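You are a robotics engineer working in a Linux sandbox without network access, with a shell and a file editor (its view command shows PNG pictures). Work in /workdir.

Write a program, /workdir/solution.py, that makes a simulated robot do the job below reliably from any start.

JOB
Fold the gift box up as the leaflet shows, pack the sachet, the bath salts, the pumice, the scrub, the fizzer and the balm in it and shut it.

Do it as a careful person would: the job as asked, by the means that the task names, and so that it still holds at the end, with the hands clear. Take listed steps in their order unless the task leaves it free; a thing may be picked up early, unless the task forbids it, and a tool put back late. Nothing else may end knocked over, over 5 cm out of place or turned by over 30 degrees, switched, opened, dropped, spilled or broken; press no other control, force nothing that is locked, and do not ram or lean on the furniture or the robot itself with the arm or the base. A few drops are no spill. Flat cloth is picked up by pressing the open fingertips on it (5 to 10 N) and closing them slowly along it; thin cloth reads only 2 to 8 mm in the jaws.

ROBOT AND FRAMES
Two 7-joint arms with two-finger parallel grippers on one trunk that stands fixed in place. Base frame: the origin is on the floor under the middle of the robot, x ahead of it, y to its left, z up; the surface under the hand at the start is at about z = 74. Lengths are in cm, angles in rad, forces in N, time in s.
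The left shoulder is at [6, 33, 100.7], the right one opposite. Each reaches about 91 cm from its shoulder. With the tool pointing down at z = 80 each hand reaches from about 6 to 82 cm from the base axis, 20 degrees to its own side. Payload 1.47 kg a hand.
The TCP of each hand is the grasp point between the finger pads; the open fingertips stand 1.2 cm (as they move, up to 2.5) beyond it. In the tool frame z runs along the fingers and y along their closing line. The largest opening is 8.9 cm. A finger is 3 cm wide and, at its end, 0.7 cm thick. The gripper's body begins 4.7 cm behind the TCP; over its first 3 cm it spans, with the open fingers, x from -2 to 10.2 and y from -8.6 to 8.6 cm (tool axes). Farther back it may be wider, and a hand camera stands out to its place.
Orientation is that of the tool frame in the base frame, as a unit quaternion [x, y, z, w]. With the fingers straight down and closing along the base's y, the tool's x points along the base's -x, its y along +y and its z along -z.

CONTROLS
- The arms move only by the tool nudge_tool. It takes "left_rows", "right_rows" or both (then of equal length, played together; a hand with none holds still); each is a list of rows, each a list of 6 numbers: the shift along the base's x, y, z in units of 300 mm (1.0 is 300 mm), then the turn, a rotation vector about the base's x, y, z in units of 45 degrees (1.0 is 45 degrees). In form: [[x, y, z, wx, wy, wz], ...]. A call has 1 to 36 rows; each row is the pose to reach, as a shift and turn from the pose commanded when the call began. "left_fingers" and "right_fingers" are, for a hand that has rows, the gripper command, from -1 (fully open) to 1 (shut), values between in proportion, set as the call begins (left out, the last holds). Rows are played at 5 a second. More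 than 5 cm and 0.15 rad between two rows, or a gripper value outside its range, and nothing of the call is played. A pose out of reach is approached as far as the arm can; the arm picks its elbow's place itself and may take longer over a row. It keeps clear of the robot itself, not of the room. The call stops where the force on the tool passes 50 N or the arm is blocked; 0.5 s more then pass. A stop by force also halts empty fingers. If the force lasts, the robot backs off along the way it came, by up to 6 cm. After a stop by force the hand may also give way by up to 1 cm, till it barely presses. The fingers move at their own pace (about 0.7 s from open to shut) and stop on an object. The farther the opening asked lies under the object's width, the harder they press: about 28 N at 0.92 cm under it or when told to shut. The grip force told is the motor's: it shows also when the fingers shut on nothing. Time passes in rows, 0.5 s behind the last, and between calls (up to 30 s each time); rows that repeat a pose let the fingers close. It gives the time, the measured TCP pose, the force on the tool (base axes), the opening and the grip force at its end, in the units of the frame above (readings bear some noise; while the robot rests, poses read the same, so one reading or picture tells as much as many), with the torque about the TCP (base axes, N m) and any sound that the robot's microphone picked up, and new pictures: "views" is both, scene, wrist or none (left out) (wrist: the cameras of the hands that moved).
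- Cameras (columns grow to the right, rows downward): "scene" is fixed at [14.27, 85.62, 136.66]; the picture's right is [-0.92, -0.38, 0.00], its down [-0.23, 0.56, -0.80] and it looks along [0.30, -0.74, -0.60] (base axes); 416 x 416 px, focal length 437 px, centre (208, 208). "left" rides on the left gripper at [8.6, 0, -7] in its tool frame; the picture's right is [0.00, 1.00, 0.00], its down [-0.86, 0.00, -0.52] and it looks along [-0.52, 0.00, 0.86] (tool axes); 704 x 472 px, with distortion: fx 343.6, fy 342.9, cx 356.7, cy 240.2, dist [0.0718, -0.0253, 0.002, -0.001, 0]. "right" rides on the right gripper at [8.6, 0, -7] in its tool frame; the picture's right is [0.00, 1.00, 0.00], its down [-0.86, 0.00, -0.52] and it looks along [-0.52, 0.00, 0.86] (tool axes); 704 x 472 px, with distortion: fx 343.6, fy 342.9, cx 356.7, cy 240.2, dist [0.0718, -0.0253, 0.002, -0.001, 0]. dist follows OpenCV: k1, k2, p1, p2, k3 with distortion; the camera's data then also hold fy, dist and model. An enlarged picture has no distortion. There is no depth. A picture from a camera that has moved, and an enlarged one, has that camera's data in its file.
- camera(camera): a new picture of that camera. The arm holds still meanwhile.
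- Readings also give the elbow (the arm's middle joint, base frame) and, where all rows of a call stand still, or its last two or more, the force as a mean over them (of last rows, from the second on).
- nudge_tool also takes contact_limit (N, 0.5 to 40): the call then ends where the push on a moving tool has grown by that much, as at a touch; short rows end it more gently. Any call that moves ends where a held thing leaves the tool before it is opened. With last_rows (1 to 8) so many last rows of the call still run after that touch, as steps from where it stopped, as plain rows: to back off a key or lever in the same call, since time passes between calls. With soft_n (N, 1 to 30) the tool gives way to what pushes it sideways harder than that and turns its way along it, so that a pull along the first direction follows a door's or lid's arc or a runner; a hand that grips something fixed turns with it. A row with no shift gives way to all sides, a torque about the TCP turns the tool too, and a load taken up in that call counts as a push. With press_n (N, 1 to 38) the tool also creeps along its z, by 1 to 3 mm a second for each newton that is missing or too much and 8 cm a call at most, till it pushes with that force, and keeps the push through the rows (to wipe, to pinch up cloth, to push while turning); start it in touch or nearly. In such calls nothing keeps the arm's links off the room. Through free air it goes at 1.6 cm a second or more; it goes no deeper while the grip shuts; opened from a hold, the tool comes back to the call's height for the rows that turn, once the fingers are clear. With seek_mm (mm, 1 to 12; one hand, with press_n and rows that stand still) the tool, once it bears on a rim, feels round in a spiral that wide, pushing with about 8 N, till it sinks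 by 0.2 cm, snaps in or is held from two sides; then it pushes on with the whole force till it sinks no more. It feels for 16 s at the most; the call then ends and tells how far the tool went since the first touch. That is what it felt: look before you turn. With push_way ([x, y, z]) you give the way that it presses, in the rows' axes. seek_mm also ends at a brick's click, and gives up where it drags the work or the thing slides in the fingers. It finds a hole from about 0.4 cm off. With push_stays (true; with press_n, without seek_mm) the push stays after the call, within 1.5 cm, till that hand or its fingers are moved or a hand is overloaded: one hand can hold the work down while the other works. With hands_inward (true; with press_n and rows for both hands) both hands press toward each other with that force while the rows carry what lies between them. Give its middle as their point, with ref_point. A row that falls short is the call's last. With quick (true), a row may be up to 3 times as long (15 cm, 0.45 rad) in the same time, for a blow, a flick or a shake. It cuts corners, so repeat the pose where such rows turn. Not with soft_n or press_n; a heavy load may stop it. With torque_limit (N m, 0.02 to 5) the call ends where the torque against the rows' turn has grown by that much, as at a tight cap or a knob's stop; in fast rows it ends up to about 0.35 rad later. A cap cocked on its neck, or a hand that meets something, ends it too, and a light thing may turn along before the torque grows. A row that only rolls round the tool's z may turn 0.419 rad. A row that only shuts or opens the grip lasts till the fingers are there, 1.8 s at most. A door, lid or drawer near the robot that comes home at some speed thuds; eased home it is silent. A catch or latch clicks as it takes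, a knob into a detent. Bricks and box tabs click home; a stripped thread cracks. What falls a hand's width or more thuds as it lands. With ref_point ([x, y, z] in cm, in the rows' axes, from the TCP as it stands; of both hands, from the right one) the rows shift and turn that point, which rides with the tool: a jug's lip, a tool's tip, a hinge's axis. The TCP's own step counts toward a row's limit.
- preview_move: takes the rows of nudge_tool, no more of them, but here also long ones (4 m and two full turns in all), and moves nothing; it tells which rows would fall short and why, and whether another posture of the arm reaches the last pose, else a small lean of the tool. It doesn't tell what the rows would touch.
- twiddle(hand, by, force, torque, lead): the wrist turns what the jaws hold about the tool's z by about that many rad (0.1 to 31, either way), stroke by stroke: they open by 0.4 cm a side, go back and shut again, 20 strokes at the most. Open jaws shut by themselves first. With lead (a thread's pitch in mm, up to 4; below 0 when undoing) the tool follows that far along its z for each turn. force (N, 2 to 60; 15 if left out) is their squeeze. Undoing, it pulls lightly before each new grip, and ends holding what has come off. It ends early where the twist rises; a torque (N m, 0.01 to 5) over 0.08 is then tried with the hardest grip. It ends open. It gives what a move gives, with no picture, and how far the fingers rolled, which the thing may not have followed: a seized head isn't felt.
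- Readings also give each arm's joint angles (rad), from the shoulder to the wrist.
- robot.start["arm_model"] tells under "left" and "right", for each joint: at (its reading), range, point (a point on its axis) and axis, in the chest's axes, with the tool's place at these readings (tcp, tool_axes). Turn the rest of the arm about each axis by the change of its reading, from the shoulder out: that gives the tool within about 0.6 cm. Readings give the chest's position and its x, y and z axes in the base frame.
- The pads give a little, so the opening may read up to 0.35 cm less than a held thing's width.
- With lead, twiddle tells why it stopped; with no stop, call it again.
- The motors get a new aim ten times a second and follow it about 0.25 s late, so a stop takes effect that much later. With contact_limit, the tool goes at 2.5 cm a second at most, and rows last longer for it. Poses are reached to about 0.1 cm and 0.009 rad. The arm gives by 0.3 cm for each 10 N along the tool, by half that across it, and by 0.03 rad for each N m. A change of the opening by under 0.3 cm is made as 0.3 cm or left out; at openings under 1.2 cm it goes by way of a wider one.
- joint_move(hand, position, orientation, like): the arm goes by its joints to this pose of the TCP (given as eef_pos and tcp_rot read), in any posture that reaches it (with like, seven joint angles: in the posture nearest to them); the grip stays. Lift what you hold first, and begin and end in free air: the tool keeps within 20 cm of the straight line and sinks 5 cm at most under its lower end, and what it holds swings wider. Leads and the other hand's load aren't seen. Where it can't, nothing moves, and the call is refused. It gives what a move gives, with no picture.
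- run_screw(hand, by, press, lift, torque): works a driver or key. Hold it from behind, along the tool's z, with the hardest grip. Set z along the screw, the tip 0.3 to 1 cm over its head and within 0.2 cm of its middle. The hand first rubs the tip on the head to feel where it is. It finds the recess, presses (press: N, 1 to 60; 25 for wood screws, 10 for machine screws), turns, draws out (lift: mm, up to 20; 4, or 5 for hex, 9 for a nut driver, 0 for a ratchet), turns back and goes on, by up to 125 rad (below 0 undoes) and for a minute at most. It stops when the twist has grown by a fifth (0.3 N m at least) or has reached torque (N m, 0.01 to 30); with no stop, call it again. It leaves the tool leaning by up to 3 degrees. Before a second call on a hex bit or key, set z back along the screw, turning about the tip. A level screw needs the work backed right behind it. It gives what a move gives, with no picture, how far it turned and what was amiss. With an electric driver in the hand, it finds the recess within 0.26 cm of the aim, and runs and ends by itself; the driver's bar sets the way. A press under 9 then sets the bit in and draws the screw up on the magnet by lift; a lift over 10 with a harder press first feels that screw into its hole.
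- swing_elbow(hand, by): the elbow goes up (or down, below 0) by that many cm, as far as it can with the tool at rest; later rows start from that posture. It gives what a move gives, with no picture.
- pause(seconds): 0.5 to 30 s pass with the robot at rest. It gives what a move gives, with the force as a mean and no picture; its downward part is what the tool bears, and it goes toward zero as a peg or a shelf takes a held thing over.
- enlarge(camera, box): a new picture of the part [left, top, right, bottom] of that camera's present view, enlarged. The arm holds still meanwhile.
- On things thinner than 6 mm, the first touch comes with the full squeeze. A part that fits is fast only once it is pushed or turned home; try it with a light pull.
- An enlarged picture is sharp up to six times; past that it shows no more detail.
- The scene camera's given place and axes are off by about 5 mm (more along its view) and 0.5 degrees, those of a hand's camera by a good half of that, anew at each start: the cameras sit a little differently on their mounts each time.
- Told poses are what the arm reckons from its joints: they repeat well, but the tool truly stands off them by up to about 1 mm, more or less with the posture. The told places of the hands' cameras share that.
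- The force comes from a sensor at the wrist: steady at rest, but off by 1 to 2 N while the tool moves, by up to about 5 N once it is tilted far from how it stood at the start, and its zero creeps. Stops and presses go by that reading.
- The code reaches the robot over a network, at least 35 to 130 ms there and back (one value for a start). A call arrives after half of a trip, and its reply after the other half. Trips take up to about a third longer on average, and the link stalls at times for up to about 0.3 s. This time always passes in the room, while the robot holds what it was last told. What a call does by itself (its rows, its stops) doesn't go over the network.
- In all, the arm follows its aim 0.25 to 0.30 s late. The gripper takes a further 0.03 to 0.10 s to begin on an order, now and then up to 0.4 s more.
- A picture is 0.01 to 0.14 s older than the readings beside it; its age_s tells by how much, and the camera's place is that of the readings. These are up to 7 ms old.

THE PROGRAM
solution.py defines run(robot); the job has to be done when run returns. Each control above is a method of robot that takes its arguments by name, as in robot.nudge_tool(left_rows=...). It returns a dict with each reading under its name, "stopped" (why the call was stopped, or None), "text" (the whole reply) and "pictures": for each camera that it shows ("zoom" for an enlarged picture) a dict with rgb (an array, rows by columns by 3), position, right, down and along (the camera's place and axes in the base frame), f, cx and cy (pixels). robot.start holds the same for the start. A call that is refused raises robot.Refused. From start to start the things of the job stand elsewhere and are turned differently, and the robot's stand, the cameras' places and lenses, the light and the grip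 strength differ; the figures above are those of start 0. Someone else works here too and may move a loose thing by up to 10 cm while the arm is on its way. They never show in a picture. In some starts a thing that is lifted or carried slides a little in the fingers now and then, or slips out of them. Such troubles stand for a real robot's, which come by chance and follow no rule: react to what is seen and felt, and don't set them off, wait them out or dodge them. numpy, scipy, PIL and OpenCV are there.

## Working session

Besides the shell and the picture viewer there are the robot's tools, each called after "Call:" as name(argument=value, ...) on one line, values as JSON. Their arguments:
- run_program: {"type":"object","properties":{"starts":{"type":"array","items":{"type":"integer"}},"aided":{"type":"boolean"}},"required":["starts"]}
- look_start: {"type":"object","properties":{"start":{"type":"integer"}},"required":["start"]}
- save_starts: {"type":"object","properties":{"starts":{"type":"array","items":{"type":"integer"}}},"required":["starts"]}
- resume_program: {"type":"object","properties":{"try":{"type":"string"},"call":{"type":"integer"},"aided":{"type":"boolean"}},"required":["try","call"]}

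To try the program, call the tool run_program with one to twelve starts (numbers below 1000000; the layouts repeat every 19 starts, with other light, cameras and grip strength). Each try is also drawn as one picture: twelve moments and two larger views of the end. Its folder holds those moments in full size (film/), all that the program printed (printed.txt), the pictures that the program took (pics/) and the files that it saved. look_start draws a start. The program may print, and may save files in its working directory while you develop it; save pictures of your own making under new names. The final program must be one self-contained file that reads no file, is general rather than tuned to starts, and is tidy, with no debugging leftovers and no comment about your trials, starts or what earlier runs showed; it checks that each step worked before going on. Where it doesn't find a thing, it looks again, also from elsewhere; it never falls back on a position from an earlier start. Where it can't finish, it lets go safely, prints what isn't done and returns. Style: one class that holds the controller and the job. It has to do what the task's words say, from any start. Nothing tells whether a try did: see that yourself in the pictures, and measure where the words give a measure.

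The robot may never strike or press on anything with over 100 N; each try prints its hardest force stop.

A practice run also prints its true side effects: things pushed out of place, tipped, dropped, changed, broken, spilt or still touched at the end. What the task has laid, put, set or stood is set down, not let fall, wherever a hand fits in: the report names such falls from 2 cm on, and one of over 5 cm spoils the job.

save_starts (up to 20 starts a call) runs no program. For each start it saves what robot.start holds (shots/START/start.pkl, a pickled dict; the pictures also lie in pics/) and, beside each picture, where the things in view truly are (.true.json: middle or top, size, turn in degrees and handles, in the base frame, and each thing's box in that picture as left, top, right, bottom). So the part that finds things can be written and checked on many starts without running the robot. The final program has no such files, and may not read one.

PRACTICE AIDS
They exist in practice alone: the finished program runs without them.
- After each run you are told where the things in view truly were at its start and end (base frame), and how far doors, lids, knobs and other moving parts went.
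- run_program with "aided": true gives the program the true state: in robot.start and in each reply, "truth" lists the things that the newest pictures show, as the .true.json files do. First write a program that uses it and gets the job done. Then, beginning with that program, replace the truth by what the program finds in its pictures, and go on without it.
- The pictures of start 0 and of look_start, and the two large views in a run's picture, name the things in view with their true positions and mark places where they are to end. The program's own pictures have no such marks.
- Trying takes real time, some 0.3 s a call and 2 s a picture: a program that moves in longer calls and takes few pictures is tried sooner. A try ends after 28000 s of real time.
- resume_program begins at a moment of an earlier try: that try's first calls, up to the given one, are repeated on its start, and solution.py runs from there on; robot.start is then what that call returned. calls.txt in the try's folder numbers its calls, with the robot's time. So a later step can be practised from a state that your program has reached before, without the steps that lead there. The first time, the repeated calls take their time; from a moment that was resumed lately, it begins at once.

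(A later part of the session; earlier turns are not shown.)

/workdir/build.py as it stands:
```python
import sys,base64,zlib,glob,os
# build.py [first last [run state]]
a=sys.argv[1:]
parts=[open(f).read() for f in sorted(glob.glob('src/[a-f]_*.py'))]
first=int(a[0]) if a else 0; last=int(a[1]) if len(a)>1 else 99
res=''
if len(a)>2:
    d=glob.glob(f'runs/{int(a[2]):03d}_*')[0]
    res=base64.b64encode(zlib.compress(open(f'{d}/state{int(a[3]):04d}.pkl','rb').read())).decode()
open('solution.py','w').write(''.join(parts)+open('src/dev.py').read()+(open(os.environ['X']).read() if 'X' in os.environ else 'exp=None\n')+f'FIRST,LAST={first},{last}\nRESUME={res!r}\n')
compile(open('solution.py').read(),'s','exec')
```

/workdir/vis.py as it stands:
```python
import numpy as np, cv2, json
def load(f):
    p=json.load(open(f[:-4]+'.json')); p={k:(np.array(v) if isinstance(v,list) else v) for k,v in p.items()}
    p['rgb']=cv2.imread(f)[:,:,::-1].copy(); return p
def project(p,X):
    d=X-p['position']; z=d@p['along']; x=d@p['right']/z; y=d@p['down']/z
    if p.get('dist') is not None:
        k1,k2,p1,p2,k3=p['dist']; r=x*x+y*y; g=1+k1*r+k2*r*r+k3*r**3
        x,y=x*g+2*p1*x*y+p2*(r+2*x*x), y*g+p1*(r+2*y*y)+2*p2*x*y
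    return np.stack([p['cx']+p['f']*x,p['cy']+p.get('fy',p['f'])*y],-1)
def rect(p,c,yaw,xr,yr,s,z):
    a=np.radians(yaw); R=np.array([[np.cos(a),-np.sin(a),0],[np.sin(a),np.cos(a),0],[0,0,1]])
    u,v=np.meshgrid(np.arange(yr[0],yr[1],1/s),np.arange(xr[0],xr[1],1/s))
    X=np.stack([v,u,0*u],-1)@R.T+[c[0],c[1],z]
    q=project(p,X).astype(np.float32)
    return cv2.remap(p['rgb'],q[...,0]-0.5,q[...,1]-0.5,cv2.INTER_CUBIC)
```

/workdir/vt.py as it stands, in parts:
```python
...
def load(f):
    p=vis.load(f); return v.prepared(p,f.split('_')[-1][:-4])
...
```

```bash
cd /workdir && cat src/d_fold.py
```

```text
    # Finding the box and room for it

    def shoot(self, camera):
        return self.prepared(self.call('camera', camera=camera)['pictures'][camera], camera)

    def best_fit(self, pictures, starts, guesses):
        """The fit that the pictures bear out best, and the share of its borders that they show."""
        fits = []
        for start in starts:
            for guess in guesses:
                state = {**start, **guess}
                spreads = {name: 2.5 for name in PANELS if abs(state[name]) > 4}
                spreads.update(dict.fromkeys(guess, 15), x=1.0, y=1.0, yaw=3.0)
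                state = self.fit(pictures, state, spreads, (16, 12, 8, 5, 3, 3))
                fits.append((state, *self.support(pictures, state)))
        state, found, shown = max(fits, key=lambda fit: 3 * fit[1] - fit[2])
        self.seen = found, shown, pictures, fits
        return state, found / max(shown, 20)

    def look(self, hand, guesses=({},)):
        """Update the box from a picture of one hand; tells whether it shows the box about where it was."""
        state, share = self.best_fit([self.shoot(hand)], [self.box], guesses)
        if share > 0.6:
            self.box = state
        return share > 0.6

    def inspect(self, guesses=({},)):
        """Look at the box with each hand that is free, and search round about if it isn't where it was."""
        hands = [hand for hand in SHOULDER if hand not in self.busy]
        self.box.update(guesses[0])
        for _ in range(3):
            for hand in hands:
                self.park(hand)
            pictures = [self.shoot(hand) for hand in hands]
            state, share = self.best_fit(pictures, [self.box], guesses)
            if share < 0.65:
                found = self.find(pictures + [self.shoot('scene')], self.box, 15, self.box['yaw'])
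                state, share = self.best_fit(pictures, [self.box, found], guesses)
            moved = self.misplaced((state['x'], state['y']), state['yaw'])
            self.box = state
            if share > 0.45 and not moved:
                return

    def find(self, pictures, state, span, heading):
        state = self.search(pictures, state, span, 2.5, heading + np.arange(-45, 46, 9.0))
        return self.search(pictures, state, 3, 1, state['yaw'] + np.arange(-9, 10, 3.0))

    def locate_blank(self, pictures):
        """Search the whole table for the flat blank, any way round."""
        starts = [self.find(pictures, {**self.box, 'x': 50, 'y': 10}, 35, heading) for heading in (-90, 0, 90, 180)]
        self.box, share = self.best_fit(pictures, starts, [{}])
        return share > 0.45

    def map_table(self, pictures):
        """Mark the bare table on a 1 cm grid: what some picture shows as the blank or as the wood round it."""
        self.free = np.zeros(GRID.shape[:2], bool)
        for picture in pictures:
            rays = self.project(picture, self.box, GRID)
            red, green, blue = np.moveaxis(self.sample(picture, picture['rgb'], rays), -1, 0)
            depth, _ = self.first_hit(picture, self.box, self.frames(self.box), rays.reshape(-1, 2))
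            outside = cv2.distanceTransform(np.uint8(np.isinf(depth).reshape(red.shape)), cv2.DIST_L2, 3)
            warmth = (green - blue) / (red + green + blue + 30)
            beside = warmth[(outside > 1) & (outside < 4) & (red > 70)]
            if len(beside) > 40:
                self.free |= (outside <= 1) | (warmth > 0.6 * np.percentile(beside, 60)) & (red > green - 3)
        self.free = cv2.medianBlur(np.uint8(self.free), 3)

    def spot(self, near, far, front, back):
        """Where the box, with this much room on each side, lies on bare table and both arms work best."""
        taken = cv2.boxFilter(np.float32(1 - self.free), -1, (front + back + 1, near + far + 1),
                              anchor=(front, near), normalize=False)
        places = GRID[..., :2]
        stretch = np.linalg.norm(places - SHOULDER['right'], axis=2) - 64
        cost = taken + 0.5 * np.linalg.norm(places - (43, 20), axis=2) + stretch.clip(0)
        return places.reshape(-1, 2)[cost.argmin()]

    def survey(self):
        pictures = [self.prepared(picture, camera) for camera, picture in self.robot.start['pictures'].items()]
        self.locate_blank(pictures)
        views = [self.viewing(2, 16, 50, downward(0)), self.viewing(6, 0, 50, downward(-20)),
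                 self.viewing(6, 12, 50, tool(30, 25, 210))]
        self.unwind('left', views[0])
        self.swing_in_right()
        pictures = [self.shoot('right')]
        for pose in views:
            self.move('left', [pose], OPEN)
            pictures.append(self.shoot('left'))
        if not self.locate_blank(pictures):
            raise RuntimeError('the blank is not in sight')
        self.map_table(pictures)

    def misplaced(self, goal, yaw=0.0):
        return math.dist(goal, (self.box['x'], self.box['y'])) > 2.5 or abs(self.box['yaw'] - yaw) > 5

    def carried(self, point, goal, yaw, count):
        """The places and turns through which a point of the box passes as the box slides to the goal."""
        start = vec(self.box['x'], self.box['y'], 0)
        spins = ((t, yawed((yaw - self.box['yaw']) * t)) for t in np.arange(1, count + 1) / count)
        return [(start + t * (vec(*goal, 0) - start) + spin @ (point - start), spin) for t, spin in spins]

    def lay_blank(self, goal):
        """Slide the blank square under the fingertips of both hands."""
        self.steady_with_right(0, -10.5, 0, 12)
        self.hold('left', 0, 18, tool(0), 0, 12)
        rows = {}
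        for hand in SHOULDER:
            place, rot = self.pose_of(hand)
            start = place + rot @ tips()
            path = self.carried(start, goal, -0.2 * self.box['yaw'], 32)
            rows[hand + '_rows'] = [[*((point - start) / 30).tolist(), 0, 0, 0] for point, _ in path + path[-1:] * 2]
        self.call('nudge_tool', **rows, press_n=12, push_way=[0, 0, -1])
        self.box.update(x=goal[0], y=goal[1], yaw=0.0)
        for hand in SHOULDER:
            self.lift_off(hand)
        self.inspect()

    def calibrate(self):
        """Find how the hand cameras sit on their mounts, from views of the flat blank."""
        pictures = []
        self.travel('left', self.viewing(2, 24, 40, downward(0)), 14)
        for hand, views in (('right', [(-2, -7, 30, downward(10)), (-2, -6, 24, downward(65))]),
                            ('left', [(2, 10, 34, downward(0)), (0, 16, 24, tool(90))])):
            for view in views:
                self.travel(hand, self.viewing(*view), 14, OPEN)
                pictures.append(self.shoot(hand))
            self.park(hand)
        spreads = {(hand, i): 0.3 for hand in SHOULDER for i in range(6)}
        self.box = self.fit(pictures, self.box, {**spreads, 'x': 1, 'y': 1, 'yaw': 3})

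    # Folding

    def panel(self, name, **angles):
        """A panel's rotation and shift in the box frame, with some creases at other angles than now."""
        angles = {key.replace('_', ' '): angle for key, angle in angles.items()}
        rot, shift = self.frames({**self.box, **angles, 'x': 0, 'y': 0, 'yaw': 0})[name]
        return rot, shift - (0, 0, TABLE)

    def steady_with_right(self, x, y, opening, force):
        """Hold the card with the right hand leant well out of the left one's way."""
        shoulder = self.local(vec(*SHOULDER['right'], TABLE))
        toward = -90 - self.box['yaw'] - np.clip(2.5 * (math.dist(shoulder[:2], (x, y)) - 72), 0, 25)
        self.hold('right', x, y, tool(toward + 180, 40, toward), opening, force)

    def catch_edge(self, hand, azimuth, crease, width, along, camera, top):
        """Hook a flat panel by its cut edge with one pad, and bend it up enough for a finger to get under it."""
        out, rot = vec(cos(azimuth), sin(azimuth), 0), tool(camera, 3, azimuth)
        pad = fingertip(rot, out, OPEN)

        def pose(distance, z):
            return self.at(out * distance + along + (0, 0, z), rot, pad)

        def arc(z):
            return pose(edge - width + (1 - 0.9 / width) * math.sqrt(width ** 2 - z * z),
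                        floor + z * (1 - 0.8 * z / width ** 2))

        self.approach(hand, out * (crease + width + 0.7) + along + (0, 0, 5), rot, pad, OPEN)
        self.move(hand, [pose(crease + width + 0.6, 0.8)], step=1.5, hold=3)
        zero = self.force(hand)
        self.move(hand, [pose(crease + width + 0.6, 0.1)])
        self.press(hand, 5, hold=4)
        for distance in crease + width - vec(0.8, 1.1, 1.4, 1.7):
            self.press(hand, 5, [pose(distance, 0.1)], step=0.25, hold=2)
            if (self.force(hand) - zero) @ out > 7:
                break
        edge, floor = self.where(hand, pad) @ out, self.where(hand, pad)[2]
        self.aim[hand] = pose(distance, floor - 0.15)
        self.move(hand, [arc(z) for z in (0, 0, 0.1, 0.25, 0.5, 0.8, 1.1, 1.4)], hold=2)
        if (self.force(hand) - zero) @ out > 2:
            angles = np.arange(math.degrees(math.asin(1.4 / width)) + 5, top + 2, 5)
            self.move(hand, [arc(width * sin(angle)) for angle in angles], hold=12)
        z = width * sin(top)
        self.move(hand, [pose(self.where(hand, pad) @ out + 2, z + 0.5), pose(edge + 1, z + 1), pose(edge + 2, z + 3)])
        self.sync(hand)

    def fold_wall(self, k):
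        wall, out = SIDE[k] + ' wall', vec(k, 0, 0)
        ears = [f'{SIDE[k]} {end} ear' for end in ('front', 'back')]
        self.steady_with_right(-4.5 * k, -3, 0, 35)
        if self.box[wall] < 18:
            self.catch_edge('left', 90 - 90 * k, 9.65, 4.82, vec(0, -3, 0), 90, 65)
            self.look('left', guesses=[{wall: angle} for angle in (30, 15, 0)])
            if self.box[wall] < 18:
                raise RuntimeError(f'the edge of the {wall} slipped off the pad')
        rot = tool(90)
        face = fingertip(rot, -out, back=True)

        def pose(x, z):
            return self.at((k * x, -3, z), rot, face)

        def arc(angle, radius=3.8):
            return pose(9.65 + radius * cos(angle) + 0.15 * sin(angle), 0.15 + radius * sin(angle) - 0.15 * cos(angle))

        self.travel('left', pose(15.3, 6), 10, opening=0)
        rising = [pose(10.05 + 4.82 * cos(a), 4.82 * sin(a) - 1.7) for a in (30, 37, 43, 50, 60, 70, 80, 90)]
        over = [arc(100, 3.5)] + [arc(a) for a in (*range(110, 131, 5), *range(134, 160, 4), 160)]
        self.move('left', [pose(15.3, 0.6)] + rising + over)
        self.wait(8)
        self.move('left', [arc(a) for a in range(140, 89, -10)] + [pose(12, 4), pose(12, 9)])
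        self.lift_off('right')
        self.inspect([{wall: angle, **dict.fromkeys(ears, bent)} for angle, bent in ((85, -20), (60, 0), (30, 0))])

    def fold_ear(self, k, end):
        """Sweep an ear inward with the shut fingers; the back ears fall to the left hand."""
        ear, wall = f'{SIDE[k]} {end} ear', SIDE[k] + ' wall'
        hand, e, camera, top = ('left', 1, 90, 150) if end == 'back' else ('right', -1, -45, 140)
        if end == 'back' and 'right' not in self.busy:
            self.steady_with_right(0, -6, 5, 22)
        if end == 'front':
            self.steady_with_left()
        rot = self.eased(hand, (11.5 * k, 9 * e, 0), tool(camera))

        def point(angle, gap=0.0):
            normal = vec(k * cos(angle), e * sin(angle), 0)
            across, along = abs(normal @ rot[:, 0]), abs(normal @ rot[:, 1])
            half = max(1.6 * across + PAD * along, 0.85 * across + 1.3 * along)
            hinge = vec(k * (9.85 + 2.5 * cos(min(self.box[wall], 90))), 7.8 * e, 2.6)
            return hinge + 4.3 * vec(-k * sin(angle), e * cos(angle), 0) + normal * (half + 0.15 + gap)

        first = min(self.box[ear], 20) - 5
        self.approach(hand, point(first, 1.2) + (0, 0, 6), rot, tips(), 0)
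        angles = np.linspace(first, top, 17)
        self.move(hand, [self.at(point(first, 1.2), rot)] + [self.at(point(angle), rot) for angle in angles])
        self.wait(7)
        self.move(hand, [self.at(point(angle), rot) for angle in range(top - 10, 59, -20)])
        self.inspect([{ear: angle, wall: self.box[wall]} for angle in (87, 110, 60, 30, 0)])

    def steady_with_left(self):
        if 'right' in self.busy:
            self.lift_off('right')
            self.park('right')
        if 'left' not in self.busy:
            self.hold('left', 0, 3, tool(90, 15, 90), 6, 25)

    def seat_ear(self, k):
        """Push a front ear down onto the base, which draws its wall upright."""
        wall = SIDE[k] + ' wall'
        rot = self.eased('right', (6 * k, -7.8, 0), tool(-60))
        self.steady_with_left()
        points = [vec(k * (9.65 + 4.65 * cos(a) - 3.6 * sin(a)), -7.8, 0.15 + 4.65 * sin(a) + 3.6 * cos(a))
                  for a in np.linspace(min(self.box[wall], 86) - 6, 94, 6)]
        self.travel('right', self.at(points[0], rot), 12, opening=0)
        self.move('right', [self.at(point, rot) for point in points], hold=6)
        self.inspect([{wall: 88}])

    def roll_front(self):
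        """Raise the front wall and roll the inner wall over the ears, till the jaws stand astride of both."""
        rot, opening = tool(0), 4.2
        if self.free_edge()[1] < 1.2:
            self.catch_edge('right', -90, 13.3, 5.05, vec(0, 0, 0), 0, 60)
            self.look('right', guesses=[dict(zip(FRONT, (0, a, a))) for a in (12, 20, 0)])
        reach, height = self.free_edge()
        if height < 1.2:
            raise RuntimeError('the edge of the inner wall slipped off the pad')
        back = fingertip(rot, (0, 1, 0), opening, back=True)
        radius, first = math.hypot(reach, height) - 0.25, math.degrees(math.atan2(height, reach))
        self.travel('right', self.at((0, -19.5, 8), rot, back), 12, opening)
        self.move('right', [self.at(point, rot, back) for point in (
            (0, -19.3, 0.4),
            *((0, -8.45 - radius * cos(a), radius * sin(a) - 1.6) for a in np.linspace(max(first, 12), 100, 16)),
            *((0, -7.9 + 3.65 * sin(a) - 0.2 * cos(a), 5 + 3.65 * cos(a) + 0.3 * sin(a)) for a in range(30, 91, 10)))])

    def straddle_front(self):
        """Push a half-folded front wall upright with one finger and bring the other down on the inner wall."""
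        def pose(y, z, lean, opening):
            rot = tool(0, lean, -90)
            return self.at((0, y, z), rot, fingertip(rot, (0, -1, 0), opening))

        self.approach('right', (0, -16, 8), tool(0, 40, -90), tips(), 6)
        self.move('right', [pose(-16, 2.5, 40, 6), pose(-11, 2.8, 40, 6), pose(-8.6, 4.1, 35, 6)], step=1)
        self.move('right', [pose(-8.6, 4.1, 22, 4.2)], 4.2)
        self.move('right', [pose(-8.7, 4.2, lean, 4.2) for lean in (15, 8, 0)])

    def lock_front(self):
        """Fold the inner wall down, pinch it home against the front wall and press its tabs into the base.

        Its edge jams on the base short of home; rocking the pinch lifts it free again and again.
        """
        rot, self.clicks = tool(0), 0
        self.steady_with_left()
        if self.box['front wall'] < 25:
            self.roll_front()
        else:
            self.straddle_front()
        for z in (4.0, 3.1, 2.2, 1.3):
            self.move('right', [self.at((0, -4.6, z), rot, fingertip(rot, (0, 1, 0), 4.2))], step=0.4, hold=2)
            if self.force('right')[2] > 18:
                raise RuntimeError('the inner wall has landed on an ear')
        self.move('right', [self.at((0, -6.8, 1.4), rot, tips(3.2))], 3.2, hold=3)
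        self.move('right', [self.at((0, -7.3, 1.4), rot, tips(2.2))], 0, hold=4)
        for _ in range(7):
            opening = self.reading['right_opening']
            for lean in (8, -1):
                self.move('right', [self.at((0, opening / 2 - 8.35, 1.5), tool(0, lean, -90), tips(opening))], hold=2)
            if self.reading['right_opening'] < 1.05:
                self.press('right', 15)
                self.press('right', 30)
                if self.clicks >= 2:
                    break
                self.sync('right')
        self.sync('right')
        self.move('right', [self.at((0, -7.8, 1.6), rot)], 2, hold=3)
        if self.clicks >= 2:
            self.press('right', 20)
        self.lift_off('right')
        self.inspect([dict(zip(FRONT, angles)) for angles in ((90, 90, 90), (50, 55, 50), (45, 35, 20), (15, 20, 15))])

    def free_edge(self):
        """How far the inner wall's cut edge lies in front of the base, and how high."""
        rot, shift = self.panel('inner wall')
        _, y, z = rot @ (0, -18.35, CARD / 2) + shift
        return -8.15 - y, z - CARD / 2

    def pinch_front(self):
        """Hold the box by its finished front wall."""
        if 'right' not in self.busy:
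            self.approach('right', (0, -7.8, 9), tool(0), tips(), 3.2)
            self.move('right', [self.at((0, -7.8, 2), tool(0))], step=1.5)
            self.busy.add('right')
            if not 0.6 < self.jaws('right', 0) < 1.3:
                raise RuntimeError('the front wall is not in the jaws')

    def release_front(self):
        if 'right' in self.busy:
            self.jaws('right', 3)
            self.lift_off('right')

    def lift_flap(self):
        self.hold('right', 0, -1, self.eased('right', (0, -1, 0), tool(90, 27, -90)), 6, 30)
        self.catch_edge('left', 90, 28.3, 4.0, vec(0, 0, 0), 0, 55)
        self.look('left', guesses=[{'flap': angle} for angle in (25, 12, 0)])
        self.lift_off('right')

    def raise_back(self):
        """Scoop the lid up by its flap, then grip the flap and draw the back wall upright."""
        rot, flap = tool(0), self.box['flap']
        pad = fingertip(rot, (0, 1, 0), OPEN)

        def under_edge(lid, depth):
            give = min(0.3 * lid, 11)
            spin, shift = self.panel('flap', back_wall=give, lid=lid, flap=flap + give)
            x, y, z = spin @ (0, 32.3, 0) + shift
            return x, y, max(z - depth, 0.3)

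        def over_crease(back, lid):
            spin, shift = self.panel('lid', back_wall=back, lid=lid)
            return self.at(spin @ (0, 28.3, CARD / 2) + shift + (0, 0, 1.3), rot)

        self.pinch_front()
        self.approach('left', (0, 33.5, 6), rot, pad, OPEN)
        points = [(0, 33.5, 0.3)] + [under_edge(lid, 1.8) for lid in range(1, 47, 2)]
        self.move('left', [self.at(point, rot, pad) for point in points])
        self.move('left', [self.at(under_edge(50, 2.0), rot)], 0, step=1, hold=3)
        if self.reading['left_opening'] > 0.15:
            self.move('left', [over_crease(back, 44 - (back - 18) * 0.37) for back in range(18, 89, 5)])
            self.wait(7)
            self.move('left', [over_crease(back, 22) for back in range(80, 44, -7)])
        self.jaws('left', 4)
        self.inspect([{'back wall': back, 'lid': lid, 'flap': 5} for back, lid in ((42, 22), (25, 25), (0, 20), (0, 0))])

    def slide_box(self, goal, yaw):
        self.pinch_front()
        place, rot = self.aim['right']
        self.move('right', [(point, spin @ rot) for point, spin in self.carried(place, goal, yaw, 8)], step=1)
        self.box.update(x=goal[0], y=goal[1], yaw=yaw)
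        self.inspect()

    def lid_guesses(self, name, angles):
        return [{name: angle, 'back wall': self.box['back wall'], 'lid': self.box['lid']} for angle in angles]

    def twist_wing(self, k):
        """Grip a wing from above and turn it about its crease."""
        wing = SIDE[k] + ' wing'

        def pose(angle, away=0):
            rot, shift = self.panel(wing, **{wing: angle})
            way = -rot @ (k * sin(20), cos(20), 0)
            return self.at(rot @ (11.9 * k, 24.2, CARD / 2) + shift - way * away, pointing(way, rot[:, 0]))

        self.pinch_front()
        first = self.box[wing]
        self.travel('left', pose(first, 6), self.clearance('left'), 5)
        self.move('left', [pose(first)])
        if self.jaws('left', 0) > 0.15:
            self.move('left', [pose(angle) for angle in np.linspace(first, 135, 22)])
            self.wait(7)
            self.move('left', [pose(angle) for angle in np.linspace(135, 85, 8)])
            first = 85
        self.jaws('left', 2.5)
        self.move('left', [pose(first, 9)])
        self.inspect(self.lid_guesses(wing, (79, 55, 25, 0)))

    def crease_wing(self, k):
        """Squeeze a half-folded wing flat onto the lid, so that it springs back to a little past square."""
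        wing = SIDE[k] + ' wing'
        rot, shift = self.panel('lid')
        out, up, inside = k * rot[:, 0], rot[:, 1], rot[:, 2]

        def pose(roll, opening, away=0, slack=0.0):
            across, side = sin(roll) * out + cos(roll) * inside, cos(roll) * out - sin(roll) * inside
            way, width = -cos(30) * up - sin(30) * side, cos(30) * side - sin(30) * up
            point = rot @ (7 * k, 25.4, 0) + shift + 1.6 * width + across * opening / 2 - way * away
            return self.at(point, pointing(way, k * width), tips(opening + slack))

        self.pinch_front()
        self.travel('left', pose(45, 4.8, 7, 2.5), self.clearance('left'), 7.3)
        self.move('left', [pose(45, 4.8, 0, 2.5)], step=1.5)
        for roll, opening in ((42, 4.0), (33, 3.2), (22, 2.4), (14, 1.6)):
            self.move('left', [pose(roll, opening)], opening, hold=2)
        self.move('left', [pose(8, 0.6)], 0, hold=2)
        self.wait(5)
        self.move('left', [pose(25, 3.5)], 3.5)
        self.move('left', [pose(45, 4.8, 0, 2.5)], 7.3, hold=2)
        self.move('left', [pose(45, 4.8, 8, 2.5)])
        self.inspect(self.lid_guesses(wing, (100, 80)))

    def twist_flap(self):
        """Grip the flap and turn it about its crease, drawing the lid back to make room for the hand."""
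        rest = vec(self.box['back wall'], self.box['lid'], self.box['flap'])
        bent, set_ = vec(22, 10, 105), vec(rest[0] - 6, rest[1], 55)

        def pose(angles, away=0):
            rot, shift = self.panel('flap', **dict(zip(('back wall', 'lid', 'flap'), angles)))
            return self.at(rot @ (0, 30.6 + away, CARD / 2) + shift, pointing(-rot[:, 1], (1, 0, 0)))

        self.pinch_front()
        self.travel('left', pose(rest, 5), self.clearance('left'), 5)
        self.move('left', [pose(rest)])
        if self.jaws('left', 0) > 0.15:
            self.move('left', [pose(angles) for angles in np.linspace(rest, bent, 16)])
            self.wait(6)
            self.move('left', [pose(angles) for angles in np.linspace(bent, set_, 8)])
            rest = set_
        self.jaws('left', 3)
        self.move('left', [pose(rest, 5)])
        self.inspect([{'back wall': back, 'lid': self.box['lid'], 'flap': flap}
                      for back in (34, 45) for flap in (54, 25, 0)])
```

```bash
cd /workdir && tail -70 ops.py; cat vt.py t6.py; ls runs | tail -20; df -h . | tail -1
```

```text
        def pose(psi,w,back=0,slack=0,b=b,l=l):
            Q,t=s.chain(*s.lidparts(b,l)); U,V,N=Q[:,1],A(-1,0,0),Q[:,2]
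            c=sind(psi)*U+cosd(psi)*N; o=cosd(psi)*U-sind(psi)*N
            z=-(cosd(tilt)*V+sind(tilt)*o)
            p=Q@A(0,26.0,0)+t+c*(w/2)-z*back
            return s.at(p,s.Rb@tool(z,(1,0,0)),(0,0,tipz(w+slack)))
        s.travel(h,pose(35,4.8,7,2.5),z=22,f=7.3)
        s.go(h,pose(35,4.8,0,2.5),step=1.5,hold=1); s.say(h,'in')
        for psi,w in ((35,4.0),(30,3.2),(22,2.4),(14,1.6),(8,0.6)):
            s.go(h,pose(psi,w),f=w if w>0.7 else 0,hold=2)
            s.say(h,(psi,w)); s.locate(h)
        s.go(h,[pose(5,0.6,0,0,bb,30) for bb in range(20,76,5)],hold=1); s.say(h,'pulled')
        s.wait(10); s.locate(h)
        k=dict(b=42,l=25)
        s.go(h,[pose(5,0.6,0,0,bb,30) for bb in (65,55,45)],hold=1)
        s.go(h,pose(20,3.5,**k),f=3.5,hold=1);s.go(h,pose(35,4.8,0,2.5,**k),f=7.3,hold=2); s.go(h,pose(35,4.8,8,2.5,**k),hold=1); s.locate(h,'creased')
    def shut(s):
        h='right'; R=s.ori(0,55,-90); sg=np.sign((s.Rb@A(0,1,0))@R[:,1])
        s.go(h,s.cmd[h],f=3,hold=2); s.up(h,12)
        s.travel(h,s.at((0,-11,5),R),z=12,f=0); s.go(h,s.at((0,-8.4,4.0),R,(0,sg*0.6,TIP)),hold=1)
        h='left'; w=4.4; R=s.ori(0,50,90); sg=np.sign((s.Rb@A(0,-1,0))@R[:,1]); P=(0,-sg*w/2,tipz(w))
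        s.go(h,[s.at((0,30,24),s.ori(0,20,90)),s.at((0,33,8),R),s.at((0,24,2.9),R,P),s.at((0,18,2.9),R,P)],f=w,step=4,hold=1)
        for y in (14,12,11,10,9,8.3):
            s.go(h,s.at((0,y,2.9),R,P),step=0.7,hold=1); s.say(h,y,P); s.locate(h); s.locate('scene')
            if s.Fb(h)[1]>18: break
    def tuck(s):
        h='right'; w=3.4
        def pose(th,sh,lift=0,psi=42):
            Q,t=s.chain(*s.lidparts(90,th-90)); U,N=Q[:,1],Q[:,2]
            z=cosd(psi)*N-sind(psi)*U; R=s.Rb@tool(z,(1,0,0)); sg=np.sign((s.Rb@N)@R[:,1])
            return s.at(Q@A(0,28.3+sh,-lift)+t,R,(0,-sg*w/2,tipz(w)))
        s.go(h,[s.at((0,-16,7),s.ori(0,55,-90)),s.at((0,-16,16),s.ori(0,55,-90)),pose(143,0,2.5)],f=w,hold=1)
        for a in ((145,-0.5),(158,-0.5),(158,-2.8),(164,-2.8),(168,-2.8)):
            s.go(h,pose(*a),step=0.6,hold=1); s.say(h,a); s.locate(h)
        s.go(h,[pose(168,-2.8,0,p) for p in (30,20,10,0)],hold=1); s.locate(h)
        s.go(h,[pose(t,-2.8,0,0) for t in (171,174,177,179,180)],hold=2); s.say(h,'down'); s.locate(h)
        s.go(h,s.cmd[h],hold=6,press_n=12,push_way=[0,0,-1]); s.say(h,'press'); s.locate(h)
        s.unhold(h); s.locate(h); s.sync('left'); p,R=s.cmd['left']; s.go('left',(p+s.Rb@A(0,6,8),R),hold=1); s.locate('left'); s.wait(10); s.locate('left'); s.locate('scene')
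    def flap(s,top=105):
        h='left'; b,l=s.ang('back wall'),s.ang('lid')
        def pose(b,l,a,back=0):
            Q,t=s.chain(*s.lidparts(b,l),((0,28.3),(0,1),a))
            z=-Q[:,1]
            return s.at(Q@A(0,30.6,0.15)+t-z*back,s.Rb@tool(z,(1,0,0)))
        s.travel(h,pose(b,l,0,5),z=30,f=5)
        s.go(h,pose(b,l,0),hold=1); s.go(h,pose(b,l,0),f=0,hold=4); s.say(h,'grip')
        s.go(h,[pose(b+(22-b)*t,l+(10-l)*t,top*t) for t in np.linspace(0,1,16)[1:]],hold=2); s.say(h,'flap'); s.wait(6); s.locate(h); s.locate('scene')
        W=[pose(22+(b-22)*t,10+(l-10)*t,top-50*t) for t in np.linspace(0,1,8)[1:]]
        s.go(h,W,hold=1); s.go(h,W[-1],f=3,hold=2); s.go(h,pose(b,l,top-50,5),hold=1); s.locate(h,'flap')
    def sweep(s):
        h='left'; R=s.ori(90,22,90); P=(-1.6,0,TIP)
        s.travel(h,s.at((0,27,6.3),R,P),z=26,f=0)
        s.go(h,s.at((0,15,6.3),R,P),step=2); s.locate('scene')
        s.go(h,s.at((0,9,6.3),R,P),step=0.7,hold=1); s.say(h,9,P); s.locate('scene')
        s.go(h,s.at((0,5.8,6.3),R,P),step=0.5,hold=1); s.say(h,6,P); s.locate(h); s.locate('scene')
        s.go(h,s.cmd[h],hold=4,press_n=9,push_way=[0,0,-1]); s.say(h,'p',P)
        s.go(h,s.cmd[h],hold=5,press_n=16,push_way=[0,0,-1],push_stays=True); s.sync(h); s.say(h,'p',P); s.locate(h); s.locate('scene')
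    def tuck(s):
        h='right'; w=3.4
        def pose(th,sh,lift=0,psi=42):
            Q,t=s.chain(*s.lidparts(90,th-90)); U,N=Q[:,1],Q[:,2]
            z=cosd(psi)*N-sind(psi)*U; R=s.Rb@tool(z,(1,0,0)); sg=np.sign((s.Rb@N)@R[:,1])
            return s.at(Q@A(0,28.3+sh,-lift)+t,R,(0,-sg*w/2,tipz(w)))
        s.go(h,[s.at((0,-16,7),s.ori(0,55,-90)),s.at((0,-16,14),s.ori(0,55,-90)),pose(152,0,2)],f=w,hold=1); s.locate(h)
        for a in ((160,-0.5),(160,-2.8),(164,-2.8),(168,-2.8)):
            s.go(h,pose(*a),step=0.6,hold=1); s.say(h,a); s.locate(h)
        s.go(h,[pose(168,-2.8,0,p) for p in (30,20,10)],hold=1); s.locate(h)
        s.go(h,[pose(t,-2.3,0,p) for t,p in ((171,10),(174,10),(177,5),(179,0),(180,0))],hold=2); s.say(h,'down'); s.locate(h)
        s.go(h,s.cmd[h],hold=6,press_n=12,push_way=[0,0,-1]); s.say(h,'press'); s.locate(h)
        s.unhold('left'); s.locate(h); s.unhold(h); s.locate(h); s.wait(10); s.locate('left'); s.locate('scene')
import time,glob,sys,json,pickle
exec(''.join(open(f).read() for f in sorted(glob.glob('src/[a-f]_*.py'))))
exec(open('src/dev.py').read().split('class Dev')[0])
import vis
class R: start=pickle.load(open('shots/0/start.pkl','rb'))
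v=GiftPacker(R)
def load(f):
    p=vis.load(f); return v.prepared(p,f.split('_')[-1][:-4])
def flat(x=0,y=0,yaw=0,**k): return {**dict.fromkeys(PANELS,0.0),'x':x,'y':y,'yaw':yaw,**{a.replace('_',' '):b for a,b in k.items()}}
def draw(p,st,radius=2,S=1):
    im=cv2.resize(np.uint8(np.nan_to_num(p['rgb'][:,:,::-1],nan=90)),None,fx=S,fy=S,interpolation=cv2.INTER_CUBIC)
    picked,n,seen,hit=v.match(p,st,radius)
    if not len(picked): return im
    H,W=p['green'].shape; uv=np.float32(np.dstack(np.meshgrid(np.arange(W),np.arange(H))+(np.zeros((H,W)),)))
    q=v.sample(p,uv,v.project(p,st,v.rims(v.frames(st),picked))[None])[0]
    for (a,b,_),h in zip(q,hit):
        if np.isfinite(a): cv2.circle(im,(int((a+.5)*S),int((b+.5)*S)),1,(255,255,0) if h else (0,0,255),-1)
    return im
def show(ims,cols=3,S=1):
    H=max(i.shape[0] for i in ims); W=max(i.shape[1] for i in ims)
    ims=[np.pad(i,((0,H-i.shape[0]),(0,W-i.shape[1]),(0,0))) for i in ims]
    while len(ims)%cols: ims.append(ims[0]*0)
    cv2.imwrite('v/a.png',cv2.resize(np.vstack([np.hstack(ims[i:i+cols]) for i in range(0,len(ims),cols)]),None,fx=S,fy=S,interpolation=cv2.INTER_AREA))
def truth(s):
    for f in sorted(glob.glob(f'shots/{s}/pics/*.true.json')):
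        d=json.load(open(f))
        for t in (d if isinstance(d,list) else d['things']):
            if t['name']=='gift box': return t['centre'][:2],t['yaw']
def rundir(r): return glob.glob(f'runs/{int(r):03d}_*')[0]
def getlook(r,i):
    d=rundir(r) if not isinstance(r,str) else r; L=pickle.load(open(f'{d}/look{i:03d}.pkl','rb')); P=[]; v.reading=L.get('reading',v.reading)
    for p in L['pictures']:
        for f in sorted(glob.glob(f"{d}/pics/*_{p['camera']}.json"),key=lambda f:abs(int(f.split('/')[-1].split('_')[0])-L['n'])):
            if np.linalg.norm(json.load(open(f))['position']-p['position'])<0.02: P.append(load(f[:-5]+'.png')); break
    L['P']=P; return L
from vt import *
IT=list(ITEMS)
def check(tag,p,box,truth,ctr):
    v.box=box; out=[]
    T={t['name']:t for t in truth if t['name'] in IT}
    for n in IT:
        if n=='scrub': continue
        B=v.blobs(p,n,ctr,30); names=[m for m in ((n,'scrub') if n=='pumice' else (n,)) if m in T]
        for m in names:
            c=vec(*T[m]['centre']); uv=v.project(p,box,c)*p['f']+(p['cx'],p['cy'])
            vis_=20<uv[0]<684 and 20<uv[1]<450 and np.isfinite(p['green'][int(uv[1])-12:int(uv[1])+12,int(uv[0])-12:int(uv[0])+12]).all()
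            b=[b for b in B if math.dist(b.place,c[:2])<2]
            if b: out.append(f"{m[:3]} {math.dist(b[0].place,c[:2]):.1f}"+(f"/{wrap(b[0].heading-T[m]['yaw'],180):.0f}" if ITEMS[m].length>5 else ''))
            elif vis_: out.append(m[:3]+' MISS')
        out+=[f'FP{n[:3]}{b.place.round()}#{i}' for i,b in enumerate(B) if all(math.dist(b.place,T[m]['centre'][:2])>2 for m in names)]
    print(tag,' '.join(out))
if __name__=='__main__':
  t0=time.time()
  for f in sorted(glob.glob('runs/*/tray[012].pkl')):
    p,box,truth=pickle.load(open(f,'rb')); p={k:x for k,x in p.items()}
    R_=np.column_stack([p['right'],p['down'],p['along']])@np.column_stack([(0,1,0),(-.857,0,-.515),(-.515,0,.857)]).T
    v.reading={**v.reading,'right_eef_pos':p['position']-R_@LENS,'right_tcp_rot':Rotation.from_matrix(R_).as_quat(),'right_opening':8.89}
    if '055_start1/' in f or '055_start5' in f: box=flat()
    check(f[5:-4],v.prepared(p,'right'),box,truth.values(),(55,-18))
  print(time.time()-t0)
042_start18
043_start18
044_start18
045_start18
046_start18
047_start18
048_start18
049_start18
050_start18
051_start18
052_start18
053_start18
054_start18
055_start1
055_start12
055_start13
055_start5
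056_start1
056_start12
056_start13
/dev/vda        252G  2.0G   80G   3% /
```

```bash
cd /workdir && python3 build.py 0 99 && python3 -c "
import json
d=json.load(open('shots/0/pics/000_scene.true.json')) if __import__('os').path.exists('shots/0/pics/000_scene.true.json') else None
print(json.dumps(d)[:3000])"; ls shots/0 shots/0/pics
```

```text
{"time_s": 0.0, "things": [{"name": "gift box", "centre": [38.0, 16.4, 74.1], "size": [19.3, 16.3, 0.3], "yaw": 2.0, "tilt": 0, "foot_top_z": [74.0, 74.3], "box": [169, 204, 276, 270]}, {"name": "sachet", "centre": [53.0, -29.7, 75.6], "size": [5.6, 3.8, 2.1], "yaw": -125.0, "tilt": 0, "foot_top_z": [74.6, 76.7], "box": [220, 120, 242, 135]}, {"name": "gift box inside", "top": [38.0, 16.6, 74.3], "size": [16.6, 12.6], "yaw": 2.0}, {"name": "bath salts", "centre": [33.9, -25.4, 75.7], "size": [5.8, 3.0, 2.2], "yaw": -134.0, "tilt": 0, "foot_top_z": [74.6, 76.8], "box": [278, 138, 301, 153]}, {"name": "pumice", "centre": [46.2, -24.1, 75.5], "size": [4.2, 4.2, 1.9], "yaw": -129.0, "tilt": 0, "foot_top_z": [74.6, 76.5], "box": [239, 134, 254, 146]}, {"name": "scrub", "centre": [39.3, -18.7, 75.6], "size": [4.2, 4.2, 2.0], "yaw": -137.0, "tilt": 0, "foot_top_z": [74.6, 76.6], "box": [257, 146, 272, 160]}, {"name": "fizzer", "centre": [47.5, -36.5, 75.6], "size": [3.8, 3.8, 2.0], "yaw": -129.0, "tilt": 0, "foot_top_z": [74.6, 76.6], "box": [249, 116, 261, 127]}, {"name": "balm", "centre": [40.7, -31.0, 75.4], "size": [3.6, 3.6, 1.7], "yaw": -119.0, "tilt": 0, "foot_top_z": [74.6, 76.3], "box": [265, 128, 277, 139]}, {"name": "gift box leaflet", "centre": [65.7, 12.9, 87.3], "size": [42.0, 19.3, 26.5], "yaw": -95.0, "tilt": 0, "foot_top_z": [74.0, 100.5], "box": [9, 60, 198, 265]}, {"name": "gift box right front ear", "centre": [50.4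, 6.1, 74.1], "handles": [[50.1, 3.8, 74.1]], "moves": "turns", "axis": [-1.0, -0.04, 0.0], "pivot": [50.4, 9.0, 74.1], "now": -0.0, "shut_open": [90.0, 0.0], "box": [178, 188, 204, 204]}, {"name": "gift box inner wall", "centre": [38.6, 0.4, 74.1], "handles": [[38.6, -1.2, 74.1]], "moves": "turns", "axis": [-1.0, -0.04, 0.0], "pivot": [38.5, 2.8, 74.1], "now": 0.0, "shut_open": [90.0, 0.0], "box": [206, 182, 283, 207]}, {"name": "gift box wall top", "centre": [38.5, 3.1, 74.1], "moves": "turns", "axis": [-1.0, -0.04, 0.0], "pivot": [38.5, 3.4, 74.1], "now": -0.0, "shut_open": [90.0, 0.0], "box": [205, 192, 280, 209]}, {"name": "gift box front wall", "centre": [38.4, 5.8, 74.1], "moves": "turns", "axis": [-1.0, -0.04, 0.0], "pivot": [38.3, 8.2, 74.1], "now": -0.0, "shut_open": [90.0, 0.0], "box": [197, 193, 282, 222]}, {"name": "gift box right side", "centre": [50.1, 16.8, 74.1], "moves": "turns", "axis": [0.04, -1.0, 0.0], "pivot": [47.7, 16.7, 74.1], "now": 0.0, "shut_open": [90.0, 0.0], "box": [148, 201, 196, 247]}, {"name": "pink toiletry tray", "centre": [43.5, -27.5, 74.6], "size": [19.0, 28.0, 1.3], "yaw": -129.0, "tilt": 0, "foot_top_z": [74.0, 75.3], "box": [209, 114, 313, 170]}, {"name": "gift box left front ear", "centre": [26.4, 5.2, 74.1], "handles": [[27.4, 3.0, 74.1]], "moves": "turns", "axis": [-1.0, -0.04, 0.0], "pivot": [26.2, 8.1, 74.1], "now": -0.0, "shut_open": [90.0, 0.0], "box": [277, 208, 299, 227]}]}
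shots/0:
pics
start.pkl

shots/0/pics:
000_left.json
000_left.png
000_left.true.json
000_right.json
000_right.png
000_right.true.json
000_scene.json
000_scene.png
000_scene.true.json
```

Call:
run_program(starts=[18,1,13], aided=true)

```text
start 18: the program ran to its end; ended at 57 s after 34 calls; force stops 0; side effects: none; picture: runs/057_start18/film.png
truly, at the start (base frame, cm): gift box middle [42.1, 22.1, 74.1], turned 5.0 degrees; sachet middle [61.7, -12.1, 75.6], turned -85.0 degrees; gift box inside top [42.1, 22.3, 74.3], turned 5.0 degrees; bath salts middle [44.2, -20.8, 75.7], turned -94.0 degrees; pumice middle [52.9, -12.0, 75.5], turned -89.0 degrees; scrub middle [44.1, -12.2, 75.6], turned -97.0 degrees; fizzer middle [61.8, -20.8, 75.6], turned -89.0 degrees; balm middle [53.0, -20.8, 75.4], turned -79.0 degrees; gift box front wall middle [43.1, 11.6, 74.1], turned to -0.0 degrees (shut 90.0, open 0.0); gift box wall top middle [43.3, 8.9, 74.1], turned to -0.0 degrees (shut 90.0, open 0.0); gift box left side middle [30.1, 21.0, 74.1], turned to 0.0 degrees (shut 90.0, open 0.0); gift box right side middle [54.1, 23.2, 74.1], turned to 0.0 degrees (shut 90.0, open 0.0); gift box inner wall middle [43.6, 6.2, 74.1], turned to 0.0 degrees (shut 90.0, open 0.0); gift box back wall middle [41.1, 32.7, 74.1], turned to -0.0 degrees (shut 90.0, open 0.0); gift box left front ear middle [31.1, 10.3, 74.1], turned to -0.0 degrees (shut 90.0, open 0.0); gift box right front ear middle [55.1, 12.5, 74.1], turned to -0.0 degrees (shut 90.0, open 0.0)
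truly, at the end (base frame, cm): gift box middle [42.1, 22.1, 74.1], turned 5.0 degrees; sachet middle [61.7, -12.1, 75.6], turned -85.0 degrees; gift box inside top [42.1, 22.3, 74.3], turned 5.0 degrees; bath salts middle [44.2, -20.8, 75.7], turned -94.0 degrees; pumice middle [52.9, -12.0, 75.5], turned -89.0 degrees; scrub middle [44.1, -12.2, 75.6], turned -97.0 degrees; balm middle [53.0, -20.8, 75.4], turned -79.0 degrees; gift box inner wall middle [43.6, 6.2, 74.1], turned to 0.0 degrees (shut 90.0, open 0.0); gift box wall top middle [43.3, 8.9, 74.1], turned to -0.0 degrees (shut 90.0, open 0.0); gift box front wall middle [43.1, 11.6, 74.1], turned to -0.0 degrees (shut 90.0, open 0.0); gift box right front ear middle [55.1, 12.5, 74.1], turned to -0.0 degrees (shut 90.0, open 0.0); gift box left front ear middle [31.1, 10.3, 74.1], turned to -0.0 degrees (shut 90.0, open 0.0); pink toiletry tray middle [52.9, -16.4, 74.6], turned -89.0 degrees; gift box right side middle [54.1, 23.2, 74.1], turned to 0.0 degrees (shut 90.0, open 0.0); gift box left side middle [30.1, 21.0, 74.1], turned to 0.0 degrees (shut 90.0, open 0.0); gift box leaflet middle [69.8, 26.0, 87.3], turned -90.0 degrees
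truly, parts that move: gift box front wall turns from 90 (shut) to 0 (open) degrees: -0 at the start, -0 to -0 on the way, -0 at the end; gift box wall top turns from 90 (shut) to 0 (open) degrees: -0 at the start, -0 to -0 on the way, -0 at the end; gift box left side turns from 90 (shut) to 0 (open) degrees: 0 at the start, 0 to 0 on the way, 0 at the end; gift box right side turns from 90 (shut) to 0 (open) degrees: 0 at the start, 0 to 0 on the way, 0 at the end; gift box inner wall turns from 90 (shut) to 0 (open) degrees: 0 at the start, 0 to 0 on the way, 0 at the end; gift box back wall turns from 90 (shut) to 0 (open) degrees: -0 at the start, -0 to -0 on the way, -0 at the end; gift box left front ear turns from 90 (shut) to 0 (open) degrees: -0 at the start, -0 to -0 on the way, -0 at the end; gift box right front ear turns from 90 (shut) to 0 (open) degrees: -0 at the start, -0 to -0 on the way, -0 at the end
laying the blank square: stopped in row 4 (right hand): the arm was blocked; the commanded pose is now the measured one
run > fold_sides > ensure > ensure > let_go > shift > move RuntimeError('stopped in row 3 (right hand): the arm was blocked (forearm on something outside); the commanded pose is now the measured one')

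start 1: the program ran to its end; ended at 701 s after 410 calls; force stops 1, the hardest at 50 N; side effects: none; picture: runs/057_start1/film.png
truly, at the start (base frame, cm): gift box middle [67.9, 23.4, 74.1], turned 38.0 degrees; sachet middle [58.6, -13.4, 75.6], turned 65.0 degrees; gift box inside top [67.8, 23.6, 74.3], turned 38.0 degrees; bath salts middle [78.1, -14.5, 75.7], turned 56.0 degrees; pumice middle [66.2, -17.9, 75.5], turned 61.0 degrees; scrub middle [74.0, -22.0, 75.6], turned 53.0 degrees; fizzer middle [62.8, -5.8, 75.6], turned 61.0 degrees; balm middle [70.5, -10.2, 75.4], turned 71.0 degrees; gift box left back ear middle [51.9, 24.2, 74.1], turned to 0.0 degrees (shut 90.0, open 0.0); gift box left side middle [58.4, 16.0, 74.1], turned to 0.0 degrees (shut 90.0, open 0.0); gift box left lid wing middle [46.2, 33.0, 74.1], turned to 0.0 degrees (shut 90.0, open 0.0); pink toiletry tray middle [68.3, -14.0, 74.6], turned 61.0 degrees; gift box left front ear middle [65.1, 7.5, 74.1], turned to -0.0 degrees (shut 90.0, open 0.0); gift box back wall middle [61.3, 31.7, 74.1], turned to -0.0 degrees (shut 90.0, open 0.0); gift box lid middle [55.1, 39.6, 74.1], turned to -0.0 degrees (shut 90.0, open 0.0); gift box front wall middle [74.4, 15.1, 74.1], turned to -0.0 degrees (shut 90.0, open 0.0)
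truly, at the end (base frame, cm): gift box middle [58.3, 31.6, 74.3], turned -1.0 degrees; sachet middle [58.6, -13.4, 75.6], turned 65.0 degrees; gift box inside top [58.3, 31.8, 74.5], turned -1.0 degrees; bath salts middle [78.1, -14.5, 75.7], turned 56.0 degrees; pumice middle [66.2, -17.9, 75.5], turned 61.0 degrees; scrub middle [74.0, -22.0, 75.6], turned 53.0 degrees; fizzer middle [62.8, -5.8, 75.6], turned 61.0 degrees; balm middle [70.5, -10.2, 75.4], turned 71.0 degrees; gift box left back ear middle [51.4, 39.5, 77.0], turned to 89.7 degrees (shut 90.0, open 0.0); gift box inner wall middle [58.2, 18.4, 78.0], turned to 14.2 degrees (shut 90.0, open 0.0); gift box right back ear middle [65.6, 39.4, 77.1], turned to 88.9 degrees (shut 90.0, open 0.0); gift box left side middle [48.6, 31.7, 76.7], turned to 88.3 degrees (shut 90.0, open 0.0); gift box back wall middle [58.4, 42.2, 74.5], turned to -2.5 degrees (shut 90.0, open 0.0); gift box wall top middle [58.2, 18.6, 75.4], turned to 61.8 degrees (shut 90.0, open 0.0); gift box right side middle [68.2, 31.5, 76.7], turned to 85.8 degrees (shut 90.0, open 0.0); gift box right front ear middle [65.2, 23.2, 76.8], turned to 80.6 degrees (shut 90.0, open 0.0)
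truly, parts that move: gift box left back ear turns from 90 (shut) to 0 (open) degrees: 0 at the start, -36.1 to 152.7 on the way, 89.7 at the end; gift box left side turns from 90 (shut) to 0 (open) degrees: 0 at the start, 0 to 148.6 on the way, 88.3 at the end; gift box left lid wing turns from 90 (shut) to 0 (open) degrees: 0 at the start, 0 to 0.1 on the way, 0.1 at the end; gift box left front ear turns from 90 (shut) to 0 (open) degrees: -0 at the start, -36.2 to 145.5 on the way, 85.1 at the end; gift box back wall turns from 90 (shut) to 0 (open) degrees: -0 at the start, -2.5 to -0 on the way, -2.5 at the end; gift box lid turns from 90 (shut) to 0 (open) degrees: -0 at the start, -0 to 0.6 on the way, 0.6 at the end; gift box front wall turns from 90 (shut) to 0 (open) degrees: -0 at the start, -0.1 to 85.6 on the way, 11.8 at the end; gift box right back ear turns from 90 (shut) to 0 (open) degrees: 0 at the start, -23.5 to 151.7 on the way, 88.9 at the end
the front wall: the inner wall has landed on an ear
the front wall: the inner wall has landed on an ear
the front wall: stopped in row 2 (right hand): the force on the tool passed its limit at 50 N (the readings are from after the stop); the commanded pose is now the measured one
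run > fold_front > ensure > ensure TimeoutError('the front wall')

start 13: the program ran to its end; ended at 321 s after 176 calls; force stops 1, the hardest at 50 N; side effects: gift box on the floor; picture: runs/057_start13/film.png
truly, at the start (base frame, cm): gift box middle [53.7, 25.8, 74.1], turned -23.0 degrees; sachet middle [57.9, -7.2, 75.6], turned -8.0 degrees; gift box inside top [53.7, 26.0, 74.3], turned -23.0 degrees; bath salts middle [62.7, -26.2, 75.7], turned -17.0 degrees; pumice middle [55.9, -15.8, 75.5], turned -12.0 degrees; scrub middle [54.2, -24.4, 75.6], turned -20.0 degrees; fizzer middle [66.5, -9.0, 75.6], turned -12.0 degrees; balm middle [64.6, -17.6, 75.4], turned -2.0 degrees; gift box inner wall middle [47.5, 11.0, 74.1], turned to -0.0 degrees (shut 90.0, open 0.0); gift box wall top middle [48.5, 13.5, 74.1], turned to -0.0 degrees (shut 90.0, open 0.0); pink toiletry tray middle [60.2, -16.7, 74.6], turned -12.0 degrees; gift box front wall middle [49.6, 16.0, 74.1], turned to -0.0 degrees (shut 90.0, open 0.0); gift box left front ear middle [38.4, 20.5, 74.1], turned to -0.0 degrees (shut 90.0, open 0.0); gift box right front ear middle [60.6, 11.2, 74.1], turned to -0.0 degrees (shut 90.0, open 0.0); gift box left side middle [42.5, 30.5, 74.1], turned to 0.0 degrees (shut 90.0, open 0.0); gift box right side middle [64.8, 21.1, 74.1], turned to 0.0 degrees (shut 90.0, open 0.0)
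truly, at the end (base frame, cm): gift box middle [26.9, -14.0, 11.1], turned -137.0 degrees; sachet middle [57.9, -7.2, 75.6], turned -8.0 degrees; gift box inside top [26.8, -13.8, 11.1], turned -137.0 degrees; bath salts middle [62.7, -26.2, 75.7], turned -17.0 degrees; pumice middle [55.9, -15.8, 75.5], turned -12.0 degrees; scrub middle [54.2, -24.4, 75.6], turned -20.0 degrees; fizzer middle [66.5, -9.0, 75.6], turned -12.0 degrees; balm middle [64.6, -17.6, 75.4], turned -2.0 degrees; gift box leaflet middle [86.9, 19.2, 87.3], turned -97.0 degrees; pink toiletry tray middle [60.2, -16.7, 74.6], turned -12.0 degrees
truly, parts that move: gift box inner wall turns from 90 (shut) to 0 (open) degrees: -0 at the start, -1.3 to -0 on the way, -1.3 at the end; gift box wall top turns from 90 (shut) to 0 (open) degrees: -0 at the start, -1.9 to 0.2 on the way, -1.9 at the end; gift box front wall turns from 90 (shut) to 0 (open) degrees: -0 at the start, -3.2 to 0.2 on the way, -3.2 at the end; gift box left front ear turns from 90 (shut) to 0 (open) degrees: -0 at the start, -55.9 to -0 on the way, -29.2 at the end; gift box right front ear turns from 90 (shut) to 0 (open) degrees: -0 at the start, -6.2 to -0 on the way, -6.2 at the end; gift box left side turns from 90 (shut) to 0 (open) degrees: 0 at the start, 0 to 153.8 on the way, 85.9 at the end; gift box right side turns from 90 (shut) to 0 (open) degrees: 0 at the start, 0 to 92.7 on the way, 35 at the end; gift box left back ear turns from 90 (shut) to 0 (open) degrees: 0 at the start, -55.9 to 0 on the way, -29.3 at the end
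the far wall: stopped in row 14 (right hand): the force on the tool passed its limit at 50 N (the readings are from after the stop); the commanded pose is now the measured one
the far wall: the left hand does not get to its place
run > fold_sides > ensure > ensure > inspect > park > travel RuntimeError('the left hand does not get to its place')
```

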